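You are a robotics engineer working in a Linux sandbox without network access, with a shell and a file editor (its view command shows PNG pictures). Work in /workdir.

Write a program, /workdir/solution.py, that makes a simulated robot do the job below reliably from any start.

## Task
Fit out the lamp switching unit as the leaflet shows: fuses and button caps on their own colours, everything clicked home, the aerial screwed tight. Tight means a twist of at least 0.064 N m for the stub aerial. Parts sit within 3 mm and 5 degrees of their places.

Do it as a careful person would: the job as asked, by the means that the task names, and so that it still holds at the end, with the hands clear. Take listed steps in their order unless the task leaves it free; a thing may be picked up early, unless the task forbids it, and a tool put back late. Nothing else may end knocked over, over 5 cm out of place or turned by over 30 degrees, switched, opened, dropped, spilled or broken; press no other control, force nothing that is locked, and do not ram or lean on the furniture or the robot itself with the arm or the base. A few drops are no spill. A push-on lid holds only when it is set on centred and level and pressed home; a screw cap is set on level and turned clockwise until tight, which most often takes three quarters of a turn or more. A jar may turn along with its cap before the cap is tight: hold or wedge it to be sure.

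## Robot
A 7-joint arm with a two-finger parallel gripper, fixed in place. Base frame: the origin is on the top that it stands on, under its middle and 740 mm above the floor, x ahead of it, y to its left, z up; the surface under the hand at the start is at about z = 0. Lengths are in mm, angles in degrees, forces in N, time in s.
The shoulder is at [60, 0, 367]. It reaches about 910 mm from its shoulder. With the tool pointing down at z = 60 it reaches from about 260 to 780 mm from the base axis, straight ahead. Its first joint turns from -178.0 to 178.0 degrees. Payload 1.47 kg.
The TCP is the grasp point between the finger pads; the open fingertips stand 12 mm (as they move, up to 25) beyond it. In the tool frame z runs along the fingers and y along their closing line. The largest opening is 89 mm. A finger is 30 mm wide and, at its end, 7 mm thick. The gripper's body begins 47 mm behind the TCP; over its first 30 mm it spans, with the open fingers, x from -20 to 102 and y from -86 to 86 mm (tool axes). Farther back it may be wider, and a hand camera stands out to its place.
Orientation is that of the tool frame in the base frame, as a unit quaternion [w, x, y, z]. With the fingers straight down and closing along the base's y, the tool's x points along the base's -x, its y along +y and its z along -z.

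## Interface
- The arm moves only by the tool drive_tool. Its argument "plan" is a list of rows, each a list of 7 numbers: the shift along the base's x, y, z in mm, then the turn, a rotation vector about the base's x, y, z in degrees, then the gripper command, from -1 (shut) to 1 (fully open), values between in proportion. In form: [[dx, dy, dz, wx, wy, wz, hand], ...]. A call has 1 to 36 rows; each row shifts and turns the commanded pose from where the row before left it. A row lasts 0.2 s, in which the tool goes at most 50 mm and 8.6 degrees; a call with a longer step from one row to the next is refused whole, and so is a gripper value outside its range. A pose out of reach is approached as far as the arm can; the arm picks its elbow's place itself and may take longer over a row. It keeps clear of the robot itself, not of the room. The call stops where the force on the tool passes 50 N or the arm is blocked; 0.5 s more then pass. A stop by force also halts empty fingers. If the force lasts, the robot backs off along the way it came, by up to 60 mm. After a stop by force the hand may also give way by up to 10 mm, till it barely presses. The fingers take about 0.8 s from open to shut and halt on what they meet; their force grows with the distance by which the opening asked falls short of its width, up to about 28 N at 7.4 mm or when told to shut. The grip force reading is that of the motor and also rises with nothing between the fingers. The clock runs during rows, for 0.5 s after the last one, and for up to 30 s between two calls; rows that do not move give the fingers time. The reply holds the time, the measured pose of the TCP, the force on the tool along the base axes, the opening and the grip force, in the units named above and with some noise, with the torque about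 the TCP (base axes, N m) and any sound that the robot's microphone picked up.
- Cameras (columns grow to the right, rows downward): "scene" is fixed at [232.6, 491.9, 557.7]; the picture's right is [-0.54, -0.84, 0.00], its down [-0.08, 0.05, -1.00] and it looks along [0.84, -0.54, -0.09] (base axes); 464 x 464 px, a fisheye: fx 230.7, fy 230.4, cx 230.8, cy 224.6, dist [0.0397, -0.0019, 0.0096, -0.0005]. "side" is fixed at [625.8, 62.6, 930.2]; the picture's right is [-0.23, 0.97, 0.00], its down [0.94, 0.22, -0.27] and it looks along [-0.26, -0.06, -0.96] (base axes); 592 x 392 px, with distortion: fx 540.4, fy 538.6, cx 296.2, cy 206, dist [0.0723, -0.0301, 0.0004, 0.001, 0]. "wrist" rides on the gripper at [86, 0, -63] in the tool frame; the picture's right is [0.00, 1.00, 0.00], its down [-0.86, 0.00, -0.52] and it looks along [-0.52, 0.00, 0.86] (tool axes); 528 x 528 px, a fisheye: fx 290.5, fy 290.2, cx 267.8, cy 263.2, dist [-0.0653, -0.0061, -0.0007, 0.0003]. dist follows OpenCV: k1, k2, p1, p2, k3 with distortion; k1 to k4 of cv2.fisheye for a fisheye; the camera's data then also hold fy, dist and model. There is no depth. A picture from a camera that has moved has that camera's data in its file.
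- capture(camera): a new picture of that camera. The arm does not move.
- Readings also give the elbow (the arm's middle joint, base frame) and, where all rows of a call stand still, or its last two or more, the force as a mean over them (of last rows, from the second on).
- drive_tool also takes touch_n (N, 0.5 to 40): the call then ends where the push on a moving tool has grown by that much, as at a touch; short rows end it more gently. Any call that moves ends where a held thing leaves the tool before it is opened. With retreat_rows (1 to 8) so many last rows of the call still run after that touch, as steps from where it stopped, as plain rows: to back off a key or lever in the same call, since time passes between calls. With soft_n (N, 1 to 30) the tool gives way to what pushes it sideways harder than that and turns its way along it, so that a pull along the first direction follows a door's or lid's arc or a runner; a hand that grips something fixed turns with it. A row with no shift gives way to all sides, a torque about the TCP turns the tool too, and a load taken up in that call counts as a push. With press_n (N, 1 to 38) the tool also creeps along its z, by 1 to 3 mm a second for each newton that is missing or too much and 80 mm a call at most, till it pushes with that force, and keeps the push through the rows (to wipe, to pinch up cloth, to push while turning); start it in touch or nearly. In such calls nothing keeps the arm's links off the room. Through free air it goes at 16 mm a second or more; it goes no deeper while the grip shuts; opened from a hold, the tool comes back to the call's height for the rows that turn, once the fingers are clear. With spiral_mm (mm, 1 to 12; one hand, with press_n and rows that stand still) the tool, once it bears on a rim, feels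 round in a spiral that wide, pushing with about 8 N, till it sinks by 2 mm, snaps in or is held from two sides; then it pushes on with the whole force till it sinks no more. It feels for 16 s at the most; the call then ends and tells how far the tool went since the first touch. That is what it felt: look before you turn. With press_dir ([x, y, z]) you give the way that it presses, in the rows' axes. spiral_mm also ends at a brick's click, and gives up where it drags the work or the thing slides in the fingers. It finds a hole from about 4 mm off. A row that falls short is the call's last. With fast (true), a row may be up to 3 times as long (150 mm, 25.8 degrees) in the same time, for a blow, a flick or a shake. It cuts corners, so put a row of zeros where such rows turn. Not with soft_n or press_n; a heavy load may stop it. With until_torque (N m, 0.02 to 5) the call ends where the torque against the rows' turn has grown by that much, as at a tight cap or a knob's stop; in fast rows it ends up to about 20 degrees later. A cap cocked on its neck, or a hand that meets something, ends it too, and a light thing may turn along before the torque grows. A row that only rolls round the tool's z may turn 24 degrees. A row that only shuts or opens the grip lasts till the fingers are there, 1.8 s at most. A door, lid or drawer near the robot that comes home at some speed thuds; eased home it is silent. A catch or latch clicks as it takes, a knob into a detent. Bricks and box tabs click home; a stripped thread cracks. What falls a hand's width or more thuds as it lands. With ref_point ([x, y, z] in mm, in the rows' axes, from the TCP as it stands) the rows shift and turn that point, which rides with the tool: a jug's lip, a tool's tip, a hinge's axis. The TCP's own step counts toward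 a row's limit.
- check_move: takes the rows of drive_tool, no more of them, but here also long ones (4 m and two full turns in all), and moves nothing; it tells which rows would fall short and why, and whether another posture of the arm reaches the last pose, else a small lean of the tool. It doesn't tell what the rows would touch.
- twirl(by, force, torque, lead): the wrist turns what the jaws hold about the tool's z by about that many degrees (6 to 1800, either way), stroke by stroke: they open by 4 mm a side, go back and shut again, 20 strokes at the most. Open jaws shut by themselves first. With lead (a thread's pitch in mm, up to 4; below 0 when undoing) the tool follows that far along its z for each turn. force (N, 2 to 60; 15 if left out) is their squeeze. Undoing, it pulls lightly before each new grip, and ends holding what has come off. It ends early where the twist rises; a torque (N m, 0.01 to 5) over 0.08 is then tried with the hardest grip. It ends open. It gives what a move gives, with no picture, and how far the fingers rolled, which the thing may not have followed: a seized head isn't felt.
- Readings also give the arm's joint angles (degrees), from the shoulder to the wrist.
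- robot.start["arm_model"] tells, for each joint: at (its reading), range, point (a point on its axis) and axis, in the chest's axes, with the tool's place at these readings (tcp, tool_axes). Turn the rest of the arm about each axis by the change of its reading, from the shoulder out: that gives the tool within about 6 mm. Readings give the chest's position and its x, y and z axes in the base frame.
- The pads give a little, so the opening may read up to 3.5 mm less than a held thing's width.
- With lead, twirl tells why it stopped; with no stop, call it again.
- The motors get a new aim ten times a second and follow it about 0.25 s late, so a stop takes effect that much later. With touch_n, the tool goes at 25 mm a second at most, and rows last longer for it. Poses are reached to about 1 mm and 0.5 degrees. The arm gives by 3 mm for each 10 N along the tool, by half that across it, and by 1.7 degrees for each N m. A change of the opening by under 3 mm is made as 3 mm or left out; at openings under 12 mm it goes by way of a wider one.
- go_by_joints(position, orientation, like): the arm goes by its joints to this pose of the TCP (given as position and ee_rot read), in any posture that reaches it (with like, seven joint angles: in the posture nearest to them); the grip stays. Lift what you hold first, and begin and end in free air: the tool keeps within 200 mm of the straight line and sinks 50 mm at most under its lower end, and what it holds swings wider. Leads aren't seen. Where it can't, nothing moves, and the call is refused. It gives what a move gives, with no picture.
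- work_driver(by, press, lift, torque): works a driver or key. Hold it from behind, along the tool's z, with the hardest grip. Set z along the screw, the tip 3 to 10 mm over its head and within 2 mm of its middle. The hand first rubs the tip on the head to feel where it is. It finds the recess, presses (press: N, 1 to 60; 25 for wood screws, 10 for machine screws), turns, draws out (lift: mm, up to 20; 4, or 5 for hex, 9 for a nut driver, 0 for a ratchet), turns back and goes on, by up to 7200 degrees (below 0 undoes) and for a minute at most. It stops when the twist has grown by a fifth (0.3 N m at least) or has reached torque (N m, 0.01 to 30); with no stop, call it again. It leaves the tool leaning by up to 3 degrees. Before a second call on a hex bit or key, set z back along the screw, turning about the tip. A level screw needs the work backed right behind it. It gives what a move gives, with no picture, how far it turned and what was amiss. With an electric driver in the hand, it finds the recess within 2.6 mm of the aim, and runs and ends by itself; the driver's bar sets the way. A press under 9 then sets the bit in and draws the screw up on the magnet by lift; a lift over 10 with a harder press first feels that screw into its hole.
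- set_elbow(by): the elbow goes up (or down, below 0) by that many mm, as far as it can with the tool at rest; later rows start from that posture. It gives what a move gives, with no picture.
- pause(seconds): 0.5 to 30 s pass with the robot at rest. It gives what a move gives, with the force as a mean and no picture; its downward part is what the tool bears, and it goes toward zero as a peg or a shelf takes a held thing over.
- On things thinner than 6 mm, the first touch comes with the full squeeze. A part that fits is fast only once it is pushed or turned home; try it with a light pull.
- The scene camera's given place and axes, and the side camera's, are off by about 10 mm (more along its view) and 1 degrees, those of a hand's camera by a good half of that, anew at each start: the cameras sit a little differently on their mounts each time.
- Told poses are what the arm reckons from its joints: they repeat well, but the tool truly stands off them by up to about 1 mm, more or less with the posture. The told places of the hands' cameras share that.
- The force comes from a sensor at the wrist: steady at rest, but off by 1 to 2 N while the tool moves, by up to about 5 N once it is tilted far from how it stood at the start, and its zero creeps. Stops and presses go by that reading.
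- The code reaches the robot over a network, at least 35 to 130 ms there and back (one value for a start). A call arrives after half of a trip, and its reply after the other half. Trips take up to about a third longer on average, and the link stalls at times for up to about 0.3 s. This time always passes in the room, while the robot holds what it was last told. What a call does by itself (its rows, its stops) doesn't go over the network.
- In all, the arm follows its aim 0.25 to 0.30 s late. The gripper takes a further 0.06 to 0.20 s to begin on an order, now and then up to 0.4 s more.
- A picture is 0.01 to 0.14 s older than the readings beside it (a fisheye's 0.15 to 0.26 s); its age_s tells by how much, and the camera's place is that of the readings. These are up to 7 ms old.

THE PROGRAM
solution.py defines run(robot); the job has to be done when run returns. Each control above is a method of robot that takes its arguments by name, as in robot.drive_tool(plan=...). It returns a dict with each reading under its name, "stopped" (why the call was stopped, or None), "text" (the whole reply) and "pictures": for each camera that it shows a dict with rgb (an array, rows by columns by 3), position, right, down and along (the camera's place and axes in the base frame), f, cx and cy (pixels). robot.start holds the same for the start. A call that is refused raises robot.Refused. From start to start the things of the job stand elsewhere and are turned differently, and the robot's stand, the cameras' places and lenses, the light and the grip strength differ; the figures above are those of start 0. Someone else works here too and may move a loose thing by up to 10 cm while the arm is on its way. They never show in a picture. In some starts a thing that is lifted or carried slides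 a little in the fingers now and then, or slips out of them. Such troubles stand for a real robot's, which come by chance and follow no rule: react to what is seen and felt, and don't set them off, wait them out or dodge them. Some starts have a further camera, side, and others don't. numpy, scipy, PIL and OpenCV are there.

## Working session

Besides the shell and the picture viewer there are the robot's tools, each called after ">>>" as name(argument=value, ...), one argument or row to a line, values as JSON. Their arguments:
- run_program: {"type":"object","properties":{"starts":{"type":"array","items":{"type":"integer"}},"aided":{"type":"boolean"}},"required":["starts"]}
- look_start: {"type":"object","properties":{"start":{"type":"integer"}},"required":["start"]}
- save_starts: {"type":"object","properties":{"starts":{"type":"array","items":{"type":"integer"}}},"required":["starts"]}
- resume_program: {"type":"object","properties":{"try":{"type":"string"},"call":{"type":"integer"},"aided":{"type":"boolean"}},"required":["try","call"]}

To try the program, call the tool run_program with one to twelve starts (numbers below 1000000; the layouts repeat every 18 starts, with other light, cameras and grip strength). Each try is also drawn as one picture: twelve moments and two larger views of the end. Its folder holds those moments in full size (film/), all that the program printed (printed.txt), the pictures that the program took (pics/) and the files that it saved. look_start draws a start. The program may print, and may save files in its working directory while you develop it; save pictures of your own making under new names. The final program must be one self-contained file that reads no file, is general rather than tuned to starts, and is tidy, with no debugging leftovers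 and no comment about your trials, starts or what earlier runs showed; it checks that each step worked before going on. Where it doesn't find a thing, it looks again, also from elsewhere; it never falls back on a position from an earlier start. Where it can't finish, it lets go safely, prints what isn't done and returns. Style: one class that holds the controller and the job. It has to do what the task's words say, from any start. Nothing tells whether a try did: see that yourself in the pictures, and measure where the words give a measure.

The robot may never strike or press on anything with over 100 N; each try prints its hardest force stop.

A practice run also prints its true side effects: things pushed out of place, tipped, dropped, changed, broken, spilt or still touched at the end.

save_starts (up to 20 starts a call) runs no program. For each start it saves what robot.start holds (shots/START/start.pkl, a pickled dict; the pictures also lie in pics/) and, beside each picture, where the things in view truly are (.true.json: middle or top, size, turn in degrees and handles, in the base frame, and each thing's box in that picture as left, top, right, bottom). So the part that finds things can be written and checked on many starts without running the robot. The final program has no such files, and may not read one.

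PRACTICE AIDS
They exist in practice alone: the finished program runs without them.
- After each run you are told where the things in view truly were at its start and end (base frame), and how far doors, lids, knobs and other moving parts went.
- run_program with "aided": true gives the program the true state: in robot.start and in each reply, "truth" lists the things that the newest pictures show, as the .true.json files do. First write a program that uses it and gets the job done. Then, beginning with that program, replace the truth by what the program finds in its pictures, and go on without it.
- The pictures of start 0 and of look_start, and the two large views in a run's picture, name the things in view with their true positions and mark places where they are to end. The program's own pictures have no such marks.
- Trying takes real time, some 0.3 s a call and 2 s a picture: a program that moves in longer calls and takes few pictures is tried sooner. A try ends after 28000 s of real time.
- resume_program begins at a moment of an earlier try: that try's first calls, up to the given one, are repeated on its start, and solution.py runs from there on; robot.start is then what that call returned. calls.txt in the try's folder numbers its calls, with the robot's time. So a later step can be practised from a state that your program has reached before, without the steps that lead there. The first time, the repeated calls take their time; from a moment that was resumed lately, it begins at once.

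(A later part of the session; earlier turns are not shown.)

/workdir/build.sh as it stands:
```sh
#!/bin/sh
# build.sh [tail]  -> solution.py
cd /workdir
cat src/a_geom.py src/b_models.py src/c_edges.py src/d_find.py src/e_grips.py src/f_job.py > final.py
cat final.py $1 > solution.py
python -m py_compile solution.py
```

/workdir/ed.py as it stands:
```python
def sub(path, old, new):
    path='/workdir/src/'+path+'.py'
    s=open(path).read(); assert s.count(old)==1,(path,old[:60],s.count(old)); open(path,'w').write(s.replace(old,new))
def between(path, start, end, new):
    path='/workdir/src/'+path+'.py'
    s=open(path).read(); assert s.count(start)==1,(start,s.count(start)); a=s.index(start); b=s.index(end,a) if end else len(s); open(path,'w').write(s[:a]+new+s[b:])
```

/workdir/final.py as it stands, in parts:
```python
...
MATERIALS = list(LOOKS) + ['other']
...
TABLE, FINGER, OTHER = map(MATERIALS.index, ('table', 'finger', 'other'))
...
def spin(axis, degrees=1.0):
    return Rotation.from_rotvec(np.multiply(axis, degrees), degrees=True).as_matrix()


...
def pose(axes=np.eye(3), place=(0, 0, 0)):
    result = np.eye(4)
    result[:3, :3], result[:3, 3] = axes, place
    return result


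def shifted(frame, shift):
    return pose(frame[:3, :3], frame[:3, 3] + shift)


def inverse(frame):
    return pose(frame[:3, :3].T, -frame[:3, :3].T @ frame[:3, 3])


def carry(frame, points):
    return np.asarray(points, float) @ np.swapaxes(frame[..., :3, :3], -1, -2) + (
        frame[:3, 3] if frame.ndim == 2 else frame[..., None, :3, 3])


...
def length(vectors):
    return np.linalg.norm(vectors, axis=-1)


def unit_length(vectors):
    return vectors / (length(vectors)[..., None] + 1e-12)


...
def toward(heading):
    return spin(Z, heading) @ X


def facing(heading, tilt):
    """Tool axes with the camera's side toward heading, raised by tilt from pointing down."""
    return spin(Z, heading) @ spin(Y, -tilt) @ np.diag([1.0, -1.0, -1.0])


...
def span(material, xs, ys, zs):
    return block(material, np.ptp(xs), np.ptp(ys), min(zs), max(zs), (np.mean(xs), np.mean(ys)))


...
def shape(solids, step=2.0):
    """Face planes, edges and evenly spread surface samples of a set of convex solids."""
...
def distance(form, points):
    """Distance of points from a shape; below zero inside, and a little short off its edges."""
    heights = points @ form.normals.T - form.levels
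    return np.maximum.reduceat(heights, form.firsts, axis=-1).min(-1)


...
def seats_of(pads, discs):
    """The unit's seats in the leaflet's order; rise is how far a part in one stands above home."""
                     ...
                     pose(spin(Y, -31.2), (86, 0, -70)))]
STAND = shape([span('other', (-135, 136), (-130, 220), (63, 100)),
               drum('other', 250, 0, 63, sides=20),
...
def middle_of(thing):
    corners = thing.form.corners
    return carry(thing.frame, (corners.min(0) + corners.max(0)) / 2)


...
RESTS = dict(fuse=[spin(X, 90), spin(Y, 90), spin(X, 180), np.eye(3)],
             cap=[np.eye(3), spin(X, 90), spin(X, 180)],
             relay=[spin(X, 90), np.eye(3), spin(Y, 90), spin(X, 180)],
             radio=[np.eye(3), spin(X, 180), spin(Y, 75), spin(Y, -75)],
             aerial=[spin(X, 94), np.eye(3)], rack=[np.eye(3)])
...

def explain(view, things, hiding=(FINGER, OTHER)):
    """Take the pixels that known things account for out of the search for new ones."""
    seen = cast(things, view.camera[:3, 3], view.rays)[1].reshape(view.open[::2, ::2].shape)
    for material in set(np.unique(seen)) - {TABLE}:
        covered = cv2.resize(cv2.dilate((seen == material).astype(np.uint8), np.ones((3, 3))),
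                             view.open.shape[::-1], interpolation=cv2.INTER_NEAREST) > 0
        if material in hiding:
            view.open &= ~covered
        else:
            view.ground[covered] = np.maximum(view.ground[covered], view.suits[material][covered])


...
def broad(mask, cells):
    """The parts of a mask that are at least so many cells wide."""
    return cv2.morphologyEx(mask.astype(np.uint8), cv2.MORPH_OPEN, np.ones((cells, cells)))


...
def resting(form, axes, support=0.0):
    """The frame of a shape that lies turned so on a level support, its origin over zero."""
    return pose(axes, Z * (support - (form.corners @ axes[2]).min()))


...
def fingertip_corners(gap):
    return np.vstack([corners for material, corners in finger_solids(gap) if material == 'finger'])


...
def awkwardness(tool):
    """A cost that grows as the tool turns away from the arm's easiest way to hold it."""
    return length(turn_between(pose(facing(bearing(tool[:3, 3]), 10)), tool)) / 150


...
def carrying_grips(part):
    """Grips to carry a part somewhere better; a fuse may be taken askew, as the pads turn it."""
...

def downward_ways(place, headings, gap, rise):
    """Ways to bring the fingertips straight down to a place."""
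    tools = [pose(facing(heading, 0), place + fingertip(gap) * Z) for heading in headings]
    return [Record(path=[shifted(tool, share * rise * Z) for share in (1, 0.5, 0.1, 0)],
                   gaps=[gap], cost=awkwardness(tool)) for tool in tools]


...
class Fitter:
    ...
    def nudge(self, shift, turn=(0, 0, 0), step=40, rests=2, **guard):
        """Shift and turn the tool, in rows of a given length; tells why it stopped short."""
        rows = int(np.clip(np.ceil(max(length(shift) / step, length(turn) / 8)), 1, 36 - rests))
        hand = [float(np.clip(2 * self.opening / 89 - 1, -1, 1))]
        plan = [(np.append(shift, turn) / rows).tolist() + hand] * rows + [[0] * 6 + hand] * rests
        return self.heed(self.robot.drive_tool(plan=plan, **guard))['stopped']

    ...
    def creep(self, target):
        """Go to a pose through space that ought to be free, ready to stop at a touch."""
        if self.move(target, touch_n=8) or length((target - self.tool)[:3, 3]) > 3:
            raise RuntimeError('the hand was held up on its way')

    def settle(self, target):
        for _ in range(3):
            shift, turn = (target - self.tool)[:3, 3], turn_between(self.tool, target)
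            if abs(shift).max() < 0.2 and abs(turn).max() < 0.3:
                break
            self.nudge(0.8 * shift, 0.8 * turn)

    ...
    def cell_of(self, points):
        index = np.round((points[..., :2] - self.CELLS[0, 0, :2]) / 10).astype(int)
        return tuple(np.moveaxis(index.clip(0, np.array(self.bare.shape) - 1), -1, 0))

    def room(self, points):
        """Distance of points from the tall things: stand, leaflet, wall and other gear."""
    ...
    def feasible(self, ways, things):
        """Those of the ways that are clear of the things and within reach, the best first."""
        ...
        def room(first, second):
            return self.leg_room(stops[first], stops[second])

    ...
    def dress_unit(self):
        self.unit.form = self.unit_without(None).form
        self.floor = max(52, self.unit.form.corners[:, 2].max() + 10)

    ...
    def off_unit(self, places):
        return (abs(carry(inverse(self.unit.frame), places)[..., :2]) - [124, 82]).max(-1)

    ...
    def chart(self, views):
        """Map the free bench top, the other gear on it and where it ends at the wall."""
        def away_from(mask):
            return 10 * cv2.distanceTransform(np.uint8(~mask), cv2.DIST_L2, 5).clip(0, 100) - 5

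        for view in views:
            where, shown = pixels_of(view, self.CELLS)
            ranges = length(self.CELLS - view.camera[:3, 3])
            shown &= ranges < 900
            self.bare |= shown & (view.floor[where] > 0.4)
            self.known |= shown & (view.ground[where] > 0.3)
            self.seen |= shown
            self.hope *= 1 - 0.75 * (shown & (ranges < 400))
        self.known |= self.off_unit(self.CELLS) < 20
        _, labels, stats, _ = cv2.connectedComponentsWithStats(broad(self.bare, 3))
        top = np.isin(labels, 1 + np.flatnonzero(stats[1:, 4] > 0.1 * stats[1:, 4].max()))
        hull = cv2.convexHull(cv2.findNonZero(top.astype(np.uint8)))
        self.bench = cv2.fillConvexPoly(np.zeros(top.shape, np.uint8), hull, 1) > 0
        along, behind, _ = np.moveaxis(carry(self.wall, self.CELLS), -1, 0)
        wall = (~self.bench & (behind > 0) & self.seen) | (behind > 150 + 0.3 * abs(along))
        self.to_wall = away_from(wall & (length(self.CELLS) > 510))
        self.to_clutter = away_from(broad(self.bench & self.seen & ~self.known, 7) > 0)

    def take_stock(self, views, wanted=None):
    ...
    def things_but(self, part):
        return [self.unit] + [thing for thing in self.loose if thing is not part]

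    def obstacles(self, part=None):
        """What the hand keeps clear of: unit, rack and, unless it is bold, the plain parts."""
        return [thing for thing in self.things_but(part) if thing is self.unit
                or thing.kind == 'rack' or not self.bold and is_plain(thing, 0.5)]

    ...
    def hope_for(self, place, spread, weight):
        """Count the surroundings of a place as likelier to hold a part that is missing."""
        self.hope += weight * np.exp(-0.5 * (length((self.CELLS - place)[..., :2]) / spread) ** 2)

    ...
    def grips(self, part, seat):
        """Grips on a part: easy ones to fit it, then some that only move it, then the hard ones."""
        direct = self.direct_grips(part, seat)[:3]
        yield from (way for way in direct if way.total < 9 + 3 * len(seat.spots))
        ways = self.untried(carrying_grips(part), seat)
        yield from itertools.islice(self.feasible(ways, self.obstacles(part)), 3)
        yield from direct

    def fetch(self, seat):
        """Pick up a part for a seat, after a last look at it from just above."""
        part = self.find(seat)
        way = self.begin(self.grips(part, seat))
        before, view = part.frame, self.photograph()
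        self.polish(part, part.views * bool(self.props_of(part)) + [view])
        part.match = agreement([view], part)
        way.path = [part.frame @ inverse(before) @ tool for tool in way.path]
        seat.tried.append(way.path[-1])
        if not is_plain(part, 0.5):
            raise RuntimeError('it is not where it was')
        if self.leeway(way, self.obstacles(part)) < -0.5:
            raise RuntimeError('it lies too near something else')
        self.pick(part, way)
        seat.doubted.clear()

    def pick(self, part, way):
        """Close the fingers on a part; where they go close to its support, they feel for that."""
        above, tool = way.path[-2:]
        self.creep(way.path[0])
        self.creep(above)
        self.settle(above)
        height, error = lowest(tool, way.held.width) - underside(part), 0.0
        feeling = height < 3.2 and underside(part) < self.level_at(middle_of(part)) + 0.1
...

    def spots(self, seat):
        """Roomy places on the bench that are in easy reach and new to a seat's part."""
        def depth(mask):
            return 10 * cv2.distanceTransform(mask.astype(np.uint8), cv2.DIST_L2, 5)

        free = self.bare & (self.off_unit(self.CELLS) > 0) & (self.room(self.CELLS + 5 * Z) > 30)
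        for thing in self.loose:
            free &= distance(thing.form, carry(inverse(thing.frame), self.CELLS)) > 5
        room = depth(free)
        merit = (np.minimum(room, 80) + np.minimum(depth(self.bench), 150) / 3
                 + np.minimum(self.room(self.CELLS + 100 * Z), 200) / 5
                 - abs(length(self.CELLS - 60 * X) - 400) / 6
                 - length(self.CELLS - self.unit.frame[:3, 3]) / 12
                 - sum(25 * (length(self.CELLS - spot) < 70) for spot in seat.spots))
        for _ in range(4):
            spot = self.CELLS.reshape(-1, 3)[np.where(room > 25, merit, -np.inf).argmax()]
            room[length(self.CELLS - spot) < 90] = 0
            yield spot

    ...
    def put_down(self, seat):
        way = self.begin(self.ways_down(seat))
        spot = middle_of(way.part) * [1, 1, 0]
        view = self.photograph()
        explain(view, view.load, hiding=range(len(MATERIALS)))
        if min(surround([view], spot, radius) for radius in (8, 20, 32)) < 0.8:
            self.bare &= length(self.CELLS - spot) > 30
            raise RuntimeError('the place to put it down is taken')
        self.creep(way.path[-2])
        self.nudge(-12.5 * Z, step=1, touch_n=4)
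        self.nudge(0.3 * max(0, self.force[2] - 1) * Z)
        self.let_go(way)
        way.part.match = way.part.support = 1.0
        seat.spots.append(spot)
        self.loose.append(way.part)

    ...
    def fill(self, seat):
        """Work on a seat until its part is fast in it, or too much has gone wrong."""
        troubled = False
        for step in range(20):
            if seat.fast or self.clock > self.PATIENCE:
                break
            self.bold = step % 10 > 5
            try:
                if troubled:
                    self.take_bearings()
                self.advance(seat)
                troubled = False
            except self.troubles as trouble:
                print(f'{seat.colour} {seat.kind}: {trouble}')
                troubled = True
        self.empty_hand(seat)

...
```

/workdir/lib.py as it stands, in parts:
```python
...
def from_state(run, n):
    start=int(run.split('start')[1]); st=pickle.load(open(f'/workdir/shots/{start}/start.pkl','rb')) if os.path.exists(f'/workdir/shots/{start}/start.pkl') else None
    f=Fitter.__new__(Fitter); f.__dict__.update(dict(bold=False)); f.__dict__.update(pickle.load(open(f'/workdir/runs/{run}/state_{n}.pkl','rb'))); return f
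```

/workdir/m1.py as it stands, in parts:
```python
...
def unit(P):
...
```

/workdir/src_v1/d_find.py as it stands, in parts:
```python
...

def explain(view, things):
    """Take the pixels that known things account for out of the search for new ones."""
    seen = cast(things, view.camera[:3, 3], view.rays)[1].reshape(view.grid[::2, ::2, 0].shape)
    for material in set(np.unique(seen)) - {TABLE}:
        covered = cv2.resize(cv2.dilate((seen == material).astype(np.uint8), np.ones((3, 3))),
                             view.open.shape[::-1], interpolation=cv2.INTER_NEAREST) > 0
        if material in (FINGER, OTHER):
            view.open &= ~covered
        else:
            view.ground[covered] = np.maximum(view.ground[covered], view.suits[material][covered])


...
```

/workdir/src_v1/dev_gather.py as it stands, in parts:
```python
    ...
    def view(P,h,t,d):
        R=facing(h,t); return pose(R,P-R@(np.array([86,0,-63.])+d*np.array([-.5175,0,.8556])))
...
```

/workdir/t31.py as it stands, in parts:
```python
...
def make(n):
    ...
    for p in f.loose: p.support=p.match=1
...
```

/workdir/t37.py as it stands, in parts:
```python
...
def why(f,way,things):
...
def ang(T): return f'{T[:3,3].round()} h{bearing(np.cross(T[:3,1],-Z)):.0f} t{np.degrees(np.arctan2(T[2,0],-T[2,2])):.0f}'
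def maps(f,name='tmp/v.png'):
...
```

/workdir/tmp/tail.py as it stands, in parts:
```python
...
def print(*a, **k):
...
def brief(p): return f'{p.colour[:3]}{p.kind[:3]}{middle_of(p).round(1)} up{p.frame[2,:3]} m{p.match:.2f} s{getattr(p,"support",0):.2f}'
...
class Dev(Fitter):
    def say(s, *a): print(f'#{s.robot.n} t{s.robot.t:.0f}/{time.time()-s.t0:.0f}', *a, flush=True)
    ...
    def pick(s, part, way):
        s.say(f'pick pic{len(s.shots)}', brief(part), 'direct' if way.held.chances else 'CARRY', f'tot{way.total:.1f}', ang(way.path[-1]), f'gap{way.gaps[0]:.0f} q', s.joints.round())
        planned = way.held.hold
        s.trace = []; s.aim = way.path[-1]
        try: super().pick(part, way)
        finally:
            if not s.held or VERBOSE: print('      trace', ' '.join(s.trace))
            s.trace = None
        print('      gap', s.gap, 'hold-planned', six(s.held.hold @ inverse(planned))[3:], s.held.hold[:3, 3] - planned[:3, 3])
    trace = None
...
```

```bash
cd /workdir && cp -r src src_038 && python - <<'E'
from ed import *
f='f_job'
sub(f,"""            shown &= ranges < 900
""","""            shown &= ranges < 2.4 * view.camera[2, 3]
""")
sub(f,"""        self.to_clutter = away_from(broad(self.bench & self.seen & ~self.known, 7) > 0)
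""","""        gear = broad(self.bench & self.seen & ~self.known, 7) > 0
        self.to_clutter = away_from(gear | (~self.bench & (away_from(gear) < 120)))
""")
sub(f,"""        explain(view, view.load, hiding=range(len(MATERIALS)))
""","""        explain(view, [Record(form=HANDFUL, frame=self.tool)])
""")
sub(f,"for step in range(20):","for step in range(30):")
sub('d_find',"def explain(view, things, hiding=(FINGER, OTHER)):","def explain(view, things):")
sub('d_find',"        if material in hiding:","        if material in (FINGER, OTHER):")
sub('b_models',"""STAND = shape(""","""HANDFUL = shape([span('other', (-30, 30), (-25, 25), (-15, 50))], 40)
STAND = shape(""")
sub('e_grips',"""def downward_ways(""",'''def dragging_ways(part, shift):
    """Ways to draw a part along its support by a shift, under the shut fingertips."""
    found, points = [], carry(part.frame, part.form.points)
    top = points[points[:, 2] > points[:, 2].max() - 1]
    aim = top.mean(0) + 0.4 * np.ptp(top @ unit_length(shift)) / 2 * unit_length(shift)
    for heading, tilt, roll in itertools.product(range(0, 360, 15), (0, 30, 44, 52, 60),
                                                 (0, 90, -90)):
        tool = pose(facing(heading, tilt) @ spin(Z, roll))
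        tips = carry(tool, fingertip_corners(0))
        tool = shifted(tool, aim - tips[tips[:, 2] < tips[:, 2].min() + 0.6].mean(0))
        rise = unit_length(0.3 * Z - tool[:3, 2])
        path = [shifted(tool, rise * share * 58 / rise[2] + 4 * Z) for share in (1, 0.6, 0.3, 0)]
        found.append(Record(path=path + [shifted(tool, share * shift) for share in (0, 0.5, 1)],
                            gaps=[0], held=None, cost=tilt / 30 + awkwardness(tool)))
    return found


def downward_ways(''')
sub(f,"""        yield from direct

""",'''        yield from direct
        for shift in self.slides(part)[:4]:
            yield from itertools.islice(
                self.feasible(dragging_ways(part, shift), self.obstacles(part)), 2)

    def slides(self, part):
        """Shifts that take a part unhindered to more room or better reach, the best first."""
        def free(points):
            return np.all([self.room(points) > -1, self.bench[self.cell_of(points)]] + [
                distance(thing.form, carry(inverse(thing.frame), points)) > -1
                for thing in self.obstacles(part)], 0)

        def merit(shift):
            place = middle_of(part) + shift
            about = [place + far * toward(np.arange(0, 360, 20)[:, None]) for far in (20, 35, 60)]
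            return (60 * free(np.vstack(about)).mean() + min(self.room(place + 70 * Z), 80)
                    - max(0, length(place) - 700))

        body = carry(part.frame, part.form.points)
        shifts = [far * toward(heading) for far in (20, 50) for heading in range(0, 360, 20)]
        return sorted((shift for shift in shifts if merit(shift) > merit(0 * Z) + 2
                       and all(free(body + share * shift).all() for share in (0.3, 0.6, 1))),
                      key=merit, reverse=True)

''')
sub(f,'"""Grips on a part: easy ones to fit it, then some that only move it, then the hard ones."""',
 '"""Grips on a part: easy ones to fit it, some that only move it, hard ones, then drags."""')
sub(f,"""        self.pick(part, way)
""","""        (self.pick if way.held else self.drag)(part, way)
""")
sub(f,"""    def spots(self, seat):""",'''    def drag(self, part, way):
        """Draw a part that the fingers can't get round out into the open, by bearing on its top."""
        above, start, _, end = way.path[-4:]
        self.creep(above)
        self.settle(above)
        if not self.nudge(-7 * Z, step=0.6, touch_n=3) or (self.tool - start)[2, 3] > 2:
            raise RuntimeError('the fingers did not come down on it')
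        self.nudge((end - start)[:3, 3], step=2, press_n=4, press_dir=[0, 0, -1])
        part.frame = shifted(part.frame, (self.tool - start)[:3, 3] * [1, 1, 0])
        self.hope_for(middle_of(part), 50, 20)
        self.nudge((way.path[0] - above)[:3, 3], step=15)

    def spots(self, seat):''')
E
./build.sh
cat > t44.py <<'E'
from t37 import *
import time
f=from_state(sys.argv[1],int(sys.argv[2])); seat=f.seats[int(sys.argv[3])]
part=max([p for p in f.loose if (p.kind,p.colour)==(seat.kind,seat.colour)],key=lambda p:p.match); print(middle_of(part))
t=time.time(); sl=f.slides(part); print([s.round()[:2].tolist() for s in sl],time.time()-t)
for w in itertools.islice(f.grips(part,seat),7):
    print('drag' if not w.held else 'grip',ang(w.path[-3]),w.path[-1][:3,2],(w.path[-1]-w.path[-3])[:3,3],round(w.total,1),w.posture.round(),round(time.time()-t,1))
E
python t44.py 038_start122 277 1
```

```text
[140.9    0.97   2.55]
[[50.0, 0.0], [47.0, 17.0], [47.0, -17.0], [38.0, 32.0], [38.0, -32.0], [25.0, 43.0], [25.0, -43.0], [20.0, 0.0], [19.0, 7.0], [19.0, -7.0], [15.0, 13.0], [15.0, -13.0], [9.0, 49.0], [9.0, -49.0], [10.0, 17.0], [10.0, -17.0], [3.0, 20.0], [3.0, -20.0]] 0.1548445224761963
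drag [154.   5.  27.] h-90 t0 [-0.69  0.   -0.72] [46.98 17.1   0.  ] 4.8 [  1.  12.   0. 158.   1.  54.  90.] 11.4
drag [154.   5.  27.] h90 t0 [-0.69  0.   -0.72] [46.98 17.1   0.  ] 4.8 [  1.  12.  -0. 158.   1.  54. -90.] 11.4
drag [154.  13.  25.] h-60 t0 [-0.68 -0.39 -0.62] [38.3  32.14  0.  ] 4.9 [ 23.  21.  -0. 149.  -6.  62.  89.] 13.2
```

```bash
cd /workdir && python - <<'E'
from ed import *
sub('dev_tail',"""    trace = None
    def nudge""","""    def drag(s, part, way):
        s.say(f'DRAG pic{len(s.shots)}', brief(part), way.path[-1][:3, 2], (way.path[-1] - way.path[-3])[:3, 3], f'tot{way.total:.1f} q', s.joints.round())
        s.trace = []; s.aim = way.path[-3]
        try: super().drag(part, way)
        finally: print('      trace', ' '.join(s.trace)); s.trace = None
    trace = None
    def nudge""")
E
cat > tmp/x2.py <<'E'
VERBOSE = True
RESUME = '/workdir/runs/038_start122/state_277.pkl'
STOP_AFTER = lambda s, seat: seat.fast or s.robot.n > 420
E
cat src/dev_tail.py tmp/x2.py > tmp/tail.py; ./build.sh tmp/tail.py
```

```text
(no output)
```

>>> resume_program(
  try="038_start122",
  call=277,
  aided=true,
)

```text
start 122: the program ran to its end; ended at 713 s after 120 calls; force stops 0; side effects: none; picture: runs/039_start122/film.png
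truly, at the start (base frame, mm): lamp switching unit middle [391.0, 194.0, 11.0], turned -137.0 degrees; relay middle [678.0, 324.0, 11.0], turned -116.0 degrees; relay middle [333.0, 437.0, 11.0], turned -83.0 degrees; relay middle [589.0, 257.0, 11.0], turned 95.0 degrees; purple fuse middle [202.0, 214.0, 3.0], turned 140.0 degrees; red fuse middle [153.0, 0.0, 3.0], turned -159.0 degrees; yellow fuse middle [364.0, -134.0, 3.0], turned -38.0 degrees; blue button cap middle [575.0, 355.0, 7.0], turned 50.0 degrees; white button cap middle [369.0, 377.0, 7.0], turned 43.0 degrees; orange button cap middle [664.0, 442.0, 7.0], turned 149.0 degrees; radio board middle [293.0, -25.0, 6.0], turned -51.0 degrees; stub aerial middle [397.0, 16.0, 6.0], turned 59.0 degrees; leaflet middle [600.0, -1.0, 133.0], turned -126.0 degrees
truly, at the end (base frame, mm): lamp switching unit middle [391.0, 194.0, 11.0], turned -137.0 degrees; relay middle [678.0, 324.0, 11.0], turned -116.0 degrees; relay middle [333.0, 437.0, 11.0], turned -83.0 degrees; relay middle [589.0, 257.0, 11.0], turned 95.0 degrees; purple fuse middle [445.0, 257.0, 18.0], turned 44.0 degrees; red fuse middle [403.0, 217.0, 18.0], turned 43.0 degrees; yellow fuse middle [364.0, -134.0, 3.0], turned -38.0 degrees; blue button cap middle [575.0, 355.0, 7.0], turned 50.0 degrees; white button cap middle [369.0, 377.0, 7.0], turned 43.0 degrees; orange button cap middle [664.0, 442.0, 7.0], turned 149.0 degrees; radio board middle [293.0, -25.0, 6.0], turned -51.0 degrees; stub aerial middle [397.0, 16.0, 6.0], turned 59.0 degrees; leaflet middle [600.0, -1.0, 133.0], turned -126.0 degrees
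truly, parts that move: bench meter range knob turns from 0 (shut) to 180 (open) degrees: 0 at the start, 0 to 0 on the way, 0 at the end
red fuse: it lies too near something else
#397 t713/210 END [('f', 0.2), ('f', 0.2), ('f', None), ('c', None), ('c', None), ('c', None), ('r', None), ('r', None), ('r', None), ('r', None), ('a', None)] MB 321 cpu 29
```

```bash
cd /workdir && grep -v "unit True" runs/039_start122/log.txt | sed -e 's/  */ /g' | cut -c1-420
```

```text
 pic1 stock: redfus[140.9 1.1 2.6] up[-0. 1. -0.] m0.31 s0.70
#281 t503/7 FOUND redfus[140.9 1.1 2.6] up[-0. 1. -0.] m0.31 s0.70 [('red fuse', [141.0, 1.0, 3.0], -133.0, 90)]
red fuse: it lies too near something else
 pic4 stock: redfus[142.6 -1.3 9.8] up[-0. 0. 1.] m0.28 s0.39
 pic6 stock: redfus[141.8 1.5 2.6] up[0. 1. 0.] m0.23 s0.68
#301 t540/49 FOUND redfus[141.8 1.5 2.6] up[0. 1. 0.] m0.23 s0.68 [('red fuse', [141.0, 1.0, 3.0], -133.0, 90)]
#306 t556/65 DRAG pic7 redfus[140.2 1.7 2.6] up[ 0. 1. -0.] m0.40 s0.60 [-0.5 -0.6 -0.6] [49.9 3.2 0. ] tot5.7 q [ 34. 20. 0. 151. -10. 61. 88.]
 trace [0. 0. 3.8]g0.0F[0. -0. -0.] [0. 0. 3.9]g0.0F[0. -0. -0.] [0. -0.1 -1.2]g0.0F[0. 0. 1.]
 pic8 stock: redfus[189.8 3.3 2.6] up[-0. 1. 0.] m0.53 s0.78
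#316 t580/83 FOUND redfus[189.8 3.3 2.6] up[-0. 1. 0.] m0.53 s0.78 [('red fuse', [190.0, 3.0, 3.0], -133.0, 90)]
#321 t590/93 pick pic9 redfus[188.6 4. 2.6] up[-0. 1. -0.] m0.50 s0.75 CARRY tot5.2 [189. 3. 29.] h-43 t-36 gap31 q [-14. 3. -7. 164. 18. 48. 5.]
 trace [-0.3 0.8 4.9]g30.4F[1. 0. 0.] [0.8 -0.4 4.1]g30.4F[1. -0. 0.] [-0.5 0. 3.8]g30.4F[1. 0. 0.] [-0.4 -0.1 3.7]g30.4F[1. 0. 0.] [-0.2 0. -0.2]g30.4F[1. -0. 0.] [-0.2 0. -0.1]g30.4F[1. -0. 0.] [-0.1 -0.1 0.2]g18.8F[1. -0. 2.] [0. -0.1 6.9]g18.8F[1. -0. -0.]
 gap 18.8 hold-planned [-0. 0.1 -0. ] [-0.5 -0. -0.8]
#339 t627/124 put down redfus[300. 320. 2.6] up[-0. 1. -0.] m1.00 s1.00
 pic11 stock: blurel[331.4 437.1 10.5] up[0. 1. 0.] m0.32 s0.64 | whicap[367.2 377. 6.5] up[ 0. 0. -1.] m0.72 s0.59 | redfus[299.4 320.5 2.6] up[0. 1. 0.] m0.56 s0.77
#343 t632/129 FOUND redfus[299.4 320.5 2.6] up[0. 1. 0.] m0.56 s0.77 [('red fuse', [301.0, 321.0, 3.0], -120.0, 90)]
#348 t641/138 pick pic12 redfus[299.8 322.7 2.6] up[ 0. 1. -0.] m0.48 s0.73 direct tot4.6 [281. 334. 25.] h-30 t59 gap31 q [ 88. 38. -0. 120. -53. 71. 159.]
 trace [-0.4 0.6 4.4]g30.8F[-1. -1. -0.] [0.5 -0.4 4.2]g30.8F[-1. -1. -0.] [-0.1 0.2 3.4]g30.8F[-1. -1. -0.] [-0.3 0.2 4.2]g30.8F[-1. -1. -0.] [-0.4 -0.3 0.3]g30.8F[-1. -1. 0.] [-0.3 -0.3 0.4]g30.8F[-1. -1. 0.] [0.3 -0.1 0.3]g30.8F[-1. -1. 0.] [0.3 -0. 0.3]g30.8F[-1. -1. -0.] [0.3 0.1 0.4]g18.8F[-1. -1. 1.] [0.3 0.4 7.5]g18.8F[-1. -1. -1.]
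 gap 18.8 hold-planned [ 0. 0.3 -0. ] [ 0.3 -0. -0.3]
 inhand sup0.73 shift [ 0.2 -2. ] True mid [401.9 217.9 35.5] moved [-0. -0. -1.6] [('red fuse', [403.0, 217.0, 33.0], 43.0, 1)]
#365 t672/165 insert red fuse [386. 234. 51.] h133 t-31 lean [0. 0.5] short 0 q [ 45. 27. 1. 135. -61. 37. -31.]
 #382 drive_tool heard: snap
 push 2.4:0.1 3.3:0.8 3.7:2.6 4.7:3.6 5.1:4.6 5.3:5.6 5.7:7.8 6.8:7.9 7.3:9.3 7.2:9.7 7.6:11.5 8.2:13.8 10.9:7.4 12.3:8.0 12.4:9.3 12.6:11.8 12.8:14.8 side [ 0.3 -0.6] F [ 2.4 -1.1]
 in: tool-mouth [ 0.2 -0.6 -9. ] unit z 0.2 fast True
#397 t713/210 gauge pic15 red fuse rise 0.2 fast True ['0.80*0.77', '0.80*0.78', '0.81*0.78', '0.28*0.59', '0.22*0.50', '0.13*0.31'] [('red fuse', [403.0, 217.0, 18.0], 43.0, 0)]
#397 t713/210 END [('f', 0.2), ('f', 0.2), ('f', None), ('c', None), ('c', None), ('c', None), ('r', None), ('r', None), ('r', None), ('r', None), ('a', None)] MB 321 cpu 29
```

```bash
cd /workdir && nproc && free -g | head -2 && sed -n 60,80p t31.py && cat t41.py | head -40
```

```text
2
               total        used        free      shared  buff/cache   available
Mem:               3           0           3           0           0           3
    for p in f.loose: p.support=p.match=1
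    f.leaflet.form=LEAFLET; f.seats=seats_of(*f.printed); f.out=[]; return f
if __name__=='__main__':
  for n in map(int,sys.argv[1:]):
    f=make(n); t=time.time()
    try: f.work()
    except Exception: print(traceback.format_exc())
    Q=np.array([l[0] for l in f.robot.log])
    print(n,f'cpu{time.time()-t:.0f} slow{f.slow:.1f} sim{f.robot.t:.0f} hops{f.nh} J2min{Q[:,1].min():.0f} zmax{max(l[1][2] for l in f.robot.log):.0f} room{min(l[2] for l in f.robot.log):.0f}',' '.join(f.out),flush=True)
from lib import *
import time
f=from_state('036_start7',84); f.loose=[]; U=f.unit.frame=pose(spin(Z,44),[442,-200,0]); f.leaflet=None; f.to_clutter=f.to_wall=f.to_wall*0+1e3
kind,colour,rest=sys.argv[1],sys.argv[2],int(sys.argv[3]); form=part_shape(kind,colour)
for s in f.seats[:int(sys.argv[4])]: s.rise=0
f.dress_unit(); rnd=np.random.default_rng(1); n=0; res=[]; t0=time.time()
while n<int(sys.argv[5]):
    F=pose(spin(Z,rnd.uniform(0,360)),[rnd.uniform(-115,115),rnd.uniform(-75,75),0])@resting(form,RESTS[kind][rest],8.0)
    P=carry(F,form.points)
    if distance(f.unit.form,P+.45*Z).min()<0 or (abs(P[:,:2])>[119,77]).any(): continue
    n+=1; part=Record(kind=kind,colour=colour,form=form,frame=U@F)
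    def ok(ways):
        for w in sorted(ways,key=lambda w:w.cost):
            if f.leeway(w,[f.unit])>=0: return w.cost
    a=b=ok(carrying_grips(part))
    res.append((a,b))
    if not a: print(middle_of(Record(form=form,frame=F))[:2].round(),b and round(b,1),round(time.time()-t0),flush=True)
print('plain',sum(a is not None for a,b in res),'skew',sum(b is not None for a,b in res),'of',n,round(time.time()-t0))
```

```bash
cd /workdir && cat > t45.py <<'E'
# random displacements: t45.py mode n layouts...   mode: move | board
from t31 import *
from t37 import why, ang
from collections import Counter
mode,N=sys.argv[1],int(sys.argv[2]); rnd=np.random.default_rng(int(os.environ.get('SEED',0))); C=Counter()
for n in map(int,sys.argv[3:]):
  base=make(n); L0=list(base.loose)
  for k in range(N):
    f=base; f.seats=seats_of(*f.printed); i=rnd.choice([0,1,2,0,1,2,3,4,5,6,7,8,9,10]); seat=f.seats[i]; f.loose=[Record(**vars(p)) for p in L0]; f.bold=False
    for s in f.seats[:i]:
        s.rise=0; m=[p for p in f.loose if (p.kind,p.colour)==(s.kind,s.colour)]
        if m: f.loose=[p for p in f.loose if p is not m[-1]]
    f.dress_unit(); m=[p for p in f.loose if (p.kind,p.colour)==(seat.kind,seat.colour)]
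    if not m: continue
    part=m[-1]; p0=middle_of(part)*[1,1,0]
    for _ in range(500):
        rest=RESTS[seat.kind][0 if mode=='move' else rnd.choice([0,0,0,1]) if seat.kind in('cap','relay') else 0]
        if mode=='move': place,level=p0+rnd.uniform(50,100)*toward(rnd.uniform(0,360)),0
        else: place,level=carry(f.unit.frame,[rnd.uniform(-115,115),rnd.uniform(-75,75),0]),8.0
        part.frame=pose(spin(Z,rnd.uniform(0,360)),place)@resting(part.form,rest,level); P=carry(part.frame,part.form.points)
        if f.room(P).min()>1 and f.bench[f.cell_of(P)].all() and all(distance(t.form,carry(inverse(t.frame),P+.45*Z)).min()>0 for t in f.things_but(part)) and (mode=='move' or (f.off_unit(P)<-5).all()): break
    else: continue
    t=time.time(); story=[]; start=middle_of(part).round()
    for _ in range(4):
        w=next(f.grips(part,seat),None)
        if w is None and not f.bold: f.bold=True; story.append('bold'); w=next(f.grips(part,seat),None)
        if w is None: story.append('STUCK'); break
        if w.held: break
        sh=(w.path[-1]-w.path[-3])[:3,3]; part.frame=shifted(part.frame,sh); story.append(f'drag{sh[:2]}')
    else: story.append('STUCK')
    C['stuck' if 'STUCK' in story else 'helped' if story else 'ok']+=1
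    if story: print(n,seat.colour,seat.kind,start,carry(inverse(f.unit.frame),start)[:2] if mode=='board' else '',story,f'{time.time()-t:.0f}s',flush=True)
print(C)
E
(SEED=1 timeout 560 python t45.py move 25 0 1 2 3 4 5 6 7 8 > tmp/a.txt 2>&1 &) ; SEED=2 timeout 560 python t45.py move 25 9 10 11 12 13 14 15 16 17 > tmp/b.txt 2>&1; sleep 5; cat tmp/a.txt tmp/b.txt | cut -c1-200
```

```text
1 brass aerial [924. 181.   6.]  ['drag[-47. -17.]', 'drag[-47. -17.]', 'drag[-50.   0.]'] 51s
2 yellow fuse [ 733. -288.    3.]  ['drag[-25. -43.]'] 17s
2 yellow fuse [ 744. -257.    3.]  ['bold', 'STUCK'] 21s
3 purple fuse [ 683. -594.    3.]  ['drag[-38.  32.]'] 53s
3 purple fuse [ 790. -568.    3.]  ['bold', 'STUCK'] 112s
9 brass aerial [ 819. -405.    6.]  ['drag[-47.  17.]', 'drag[-25.  43.]', 'drag[-38.  32.]'] 46s
13 brass aerial [ 771. -282.    6.]  ['drag[-47.  17.]', 'drag[-47.  17.]'] 22s
13 brass aerial [ 753. -242.    6.]  ['drag[-47.  17.]'] 13s
```

```bash
cd /workdir && cat > t46.py <<'E'
from t31 import *
from t37 import why, ang, maps
from collections import Counter
ims=[]
for a in sys.argv[1:]:
    n,kind,colour,x,y,yaw=a.split(','); f=make(int(n)); f.dress_unit()
    part=[p for p in f.loose if (p.kind,p.colour)==(kind,colour)][-1]
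    part.frame=pose(spin(Z,float(yaw)))@resting(part.form,RESTS[kind][0]); part.frame=shifted(part.frame,(np.array([float(x),float(y),0])-middle_of(part))*[1,1,0])
    things=f.things_but(part); G=carrying_grips(part)
    print(a,len(G),Counter(tuple(sorted(why(f,w,things))) for w in G[::max(1,len(G)//150)]).most_common(6),[s[:2].tolist() for s in np.round(f.slides(part)[:3])])
    maps(f); ims.append(np.array(Image.open('tmp/v.png'))[:420,330:760])
Image.fromarray(np.hstack(ims)).save('tmp/v.png')
E
python t46.py 2,fuse,yellow,744,-257,30 13,aerial,brass,753,-242,30 9,aerial,brass,819,-405,100
```

```text
2,fuse,yellow,744,-257,30 2844 [(('body:leaf', 'fing:leaf'), 112), (('body:leaf',), 22), (('fing:leaf',), 13), (('reach',), 8), (('body:leaf', 'body:wall', 'fing:leaf'), 3)] [[-9.0, -49.0], [-25.0, -43.0], [-38.0, -32.0]]
13,aerial,brass,753,-242,30 1488 [(('reach',), 79), (('body:leaf',), 78), (('body:leaf', 'body:wall'), 9)] [[-47.0, 17.0], [-50.0, 0.0], [-47.0, -17.0]]
9,aerial,brass,819,-405,100 1488 [(('reach',), 162), (('body:rack[ 732. -407.]',), 4)] [[-47.0, 17.0], [-38.0, 32.0], [-25.0, 43.0]]
```

View /workdir/tmp/v.png

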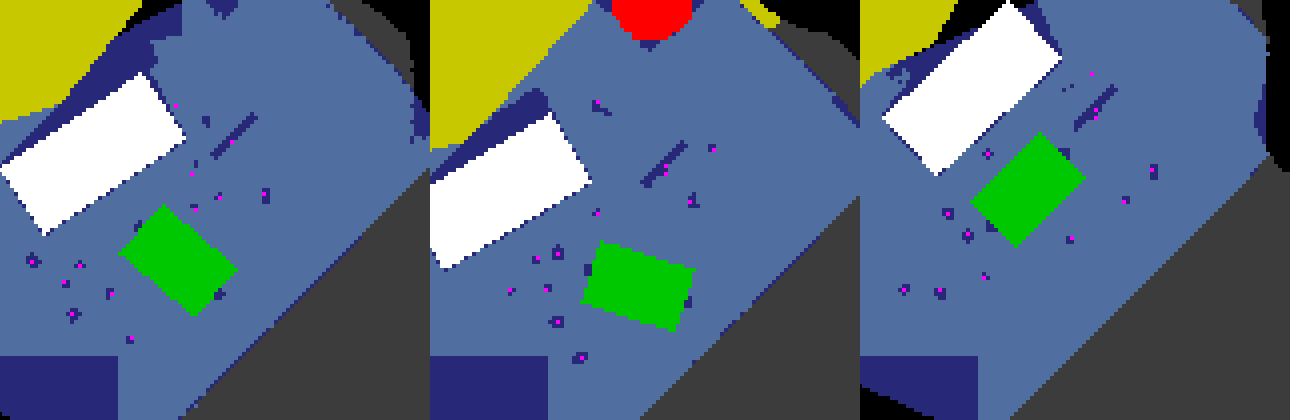

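```bash
cd /workdir && ls && cat build.sh && wc -l src/*.py
```

```text
__pycache__
build.sh
data.py
ed.py
final.py
fitlib.py
geo.py
kin.py
lg.sh
lib.py
m1.py
m2.py
m3.py
m4.py
pics
runs
shots
show.py
solution.py
src
src_038
src_v1
start0
t1.py
t10.py
t11.py
t12.py
t13.py
t14.py
t15.py
t16.py
t17.py
t18.py
t19.py
t2.py
t20.py
t21.py
t22.py
t23.py
t24.py
t25.py
t26.py
t27.py
t28.py
t29.py
t3.py
t30.py
t31.py
t32.py
t33.py
t34.py
t35.py
t36.py
t37.py
t38.py
t39.py
t4.py
t40.py
t41.py
t42.py
t43.py
t44.py
t45.py
t46.py
t5.py
t6.py
t7.py
t8.py
t9.py
tmp
tools.py
x1.py
xlib.py
xlib2.py
#!/bin/sh
# build.sh [tail]  -> solution.py
cd /workdir
cat src/a_geom.py src/b_models.py src/c_edges.py src/d_find.py src/e_grips.py src/f_job.py > final.py
cat final.py $1 > solution.py
python -m py_compile solution.py
   195 src/a_geom.py
   141 src/b_models.py
   183 src/c_edges.py
   332 src/d_find.py
   163 src/dev_arm.py
    39 src/dev_gather.py
    39 src/dev_hops.py
    30 src/dev_hops2.py
    22 src/dev_spiral.py
   145 src/dev_tail.py
   209 src/e_grips.py
  1045 src/f_job.py
  2543 total
```

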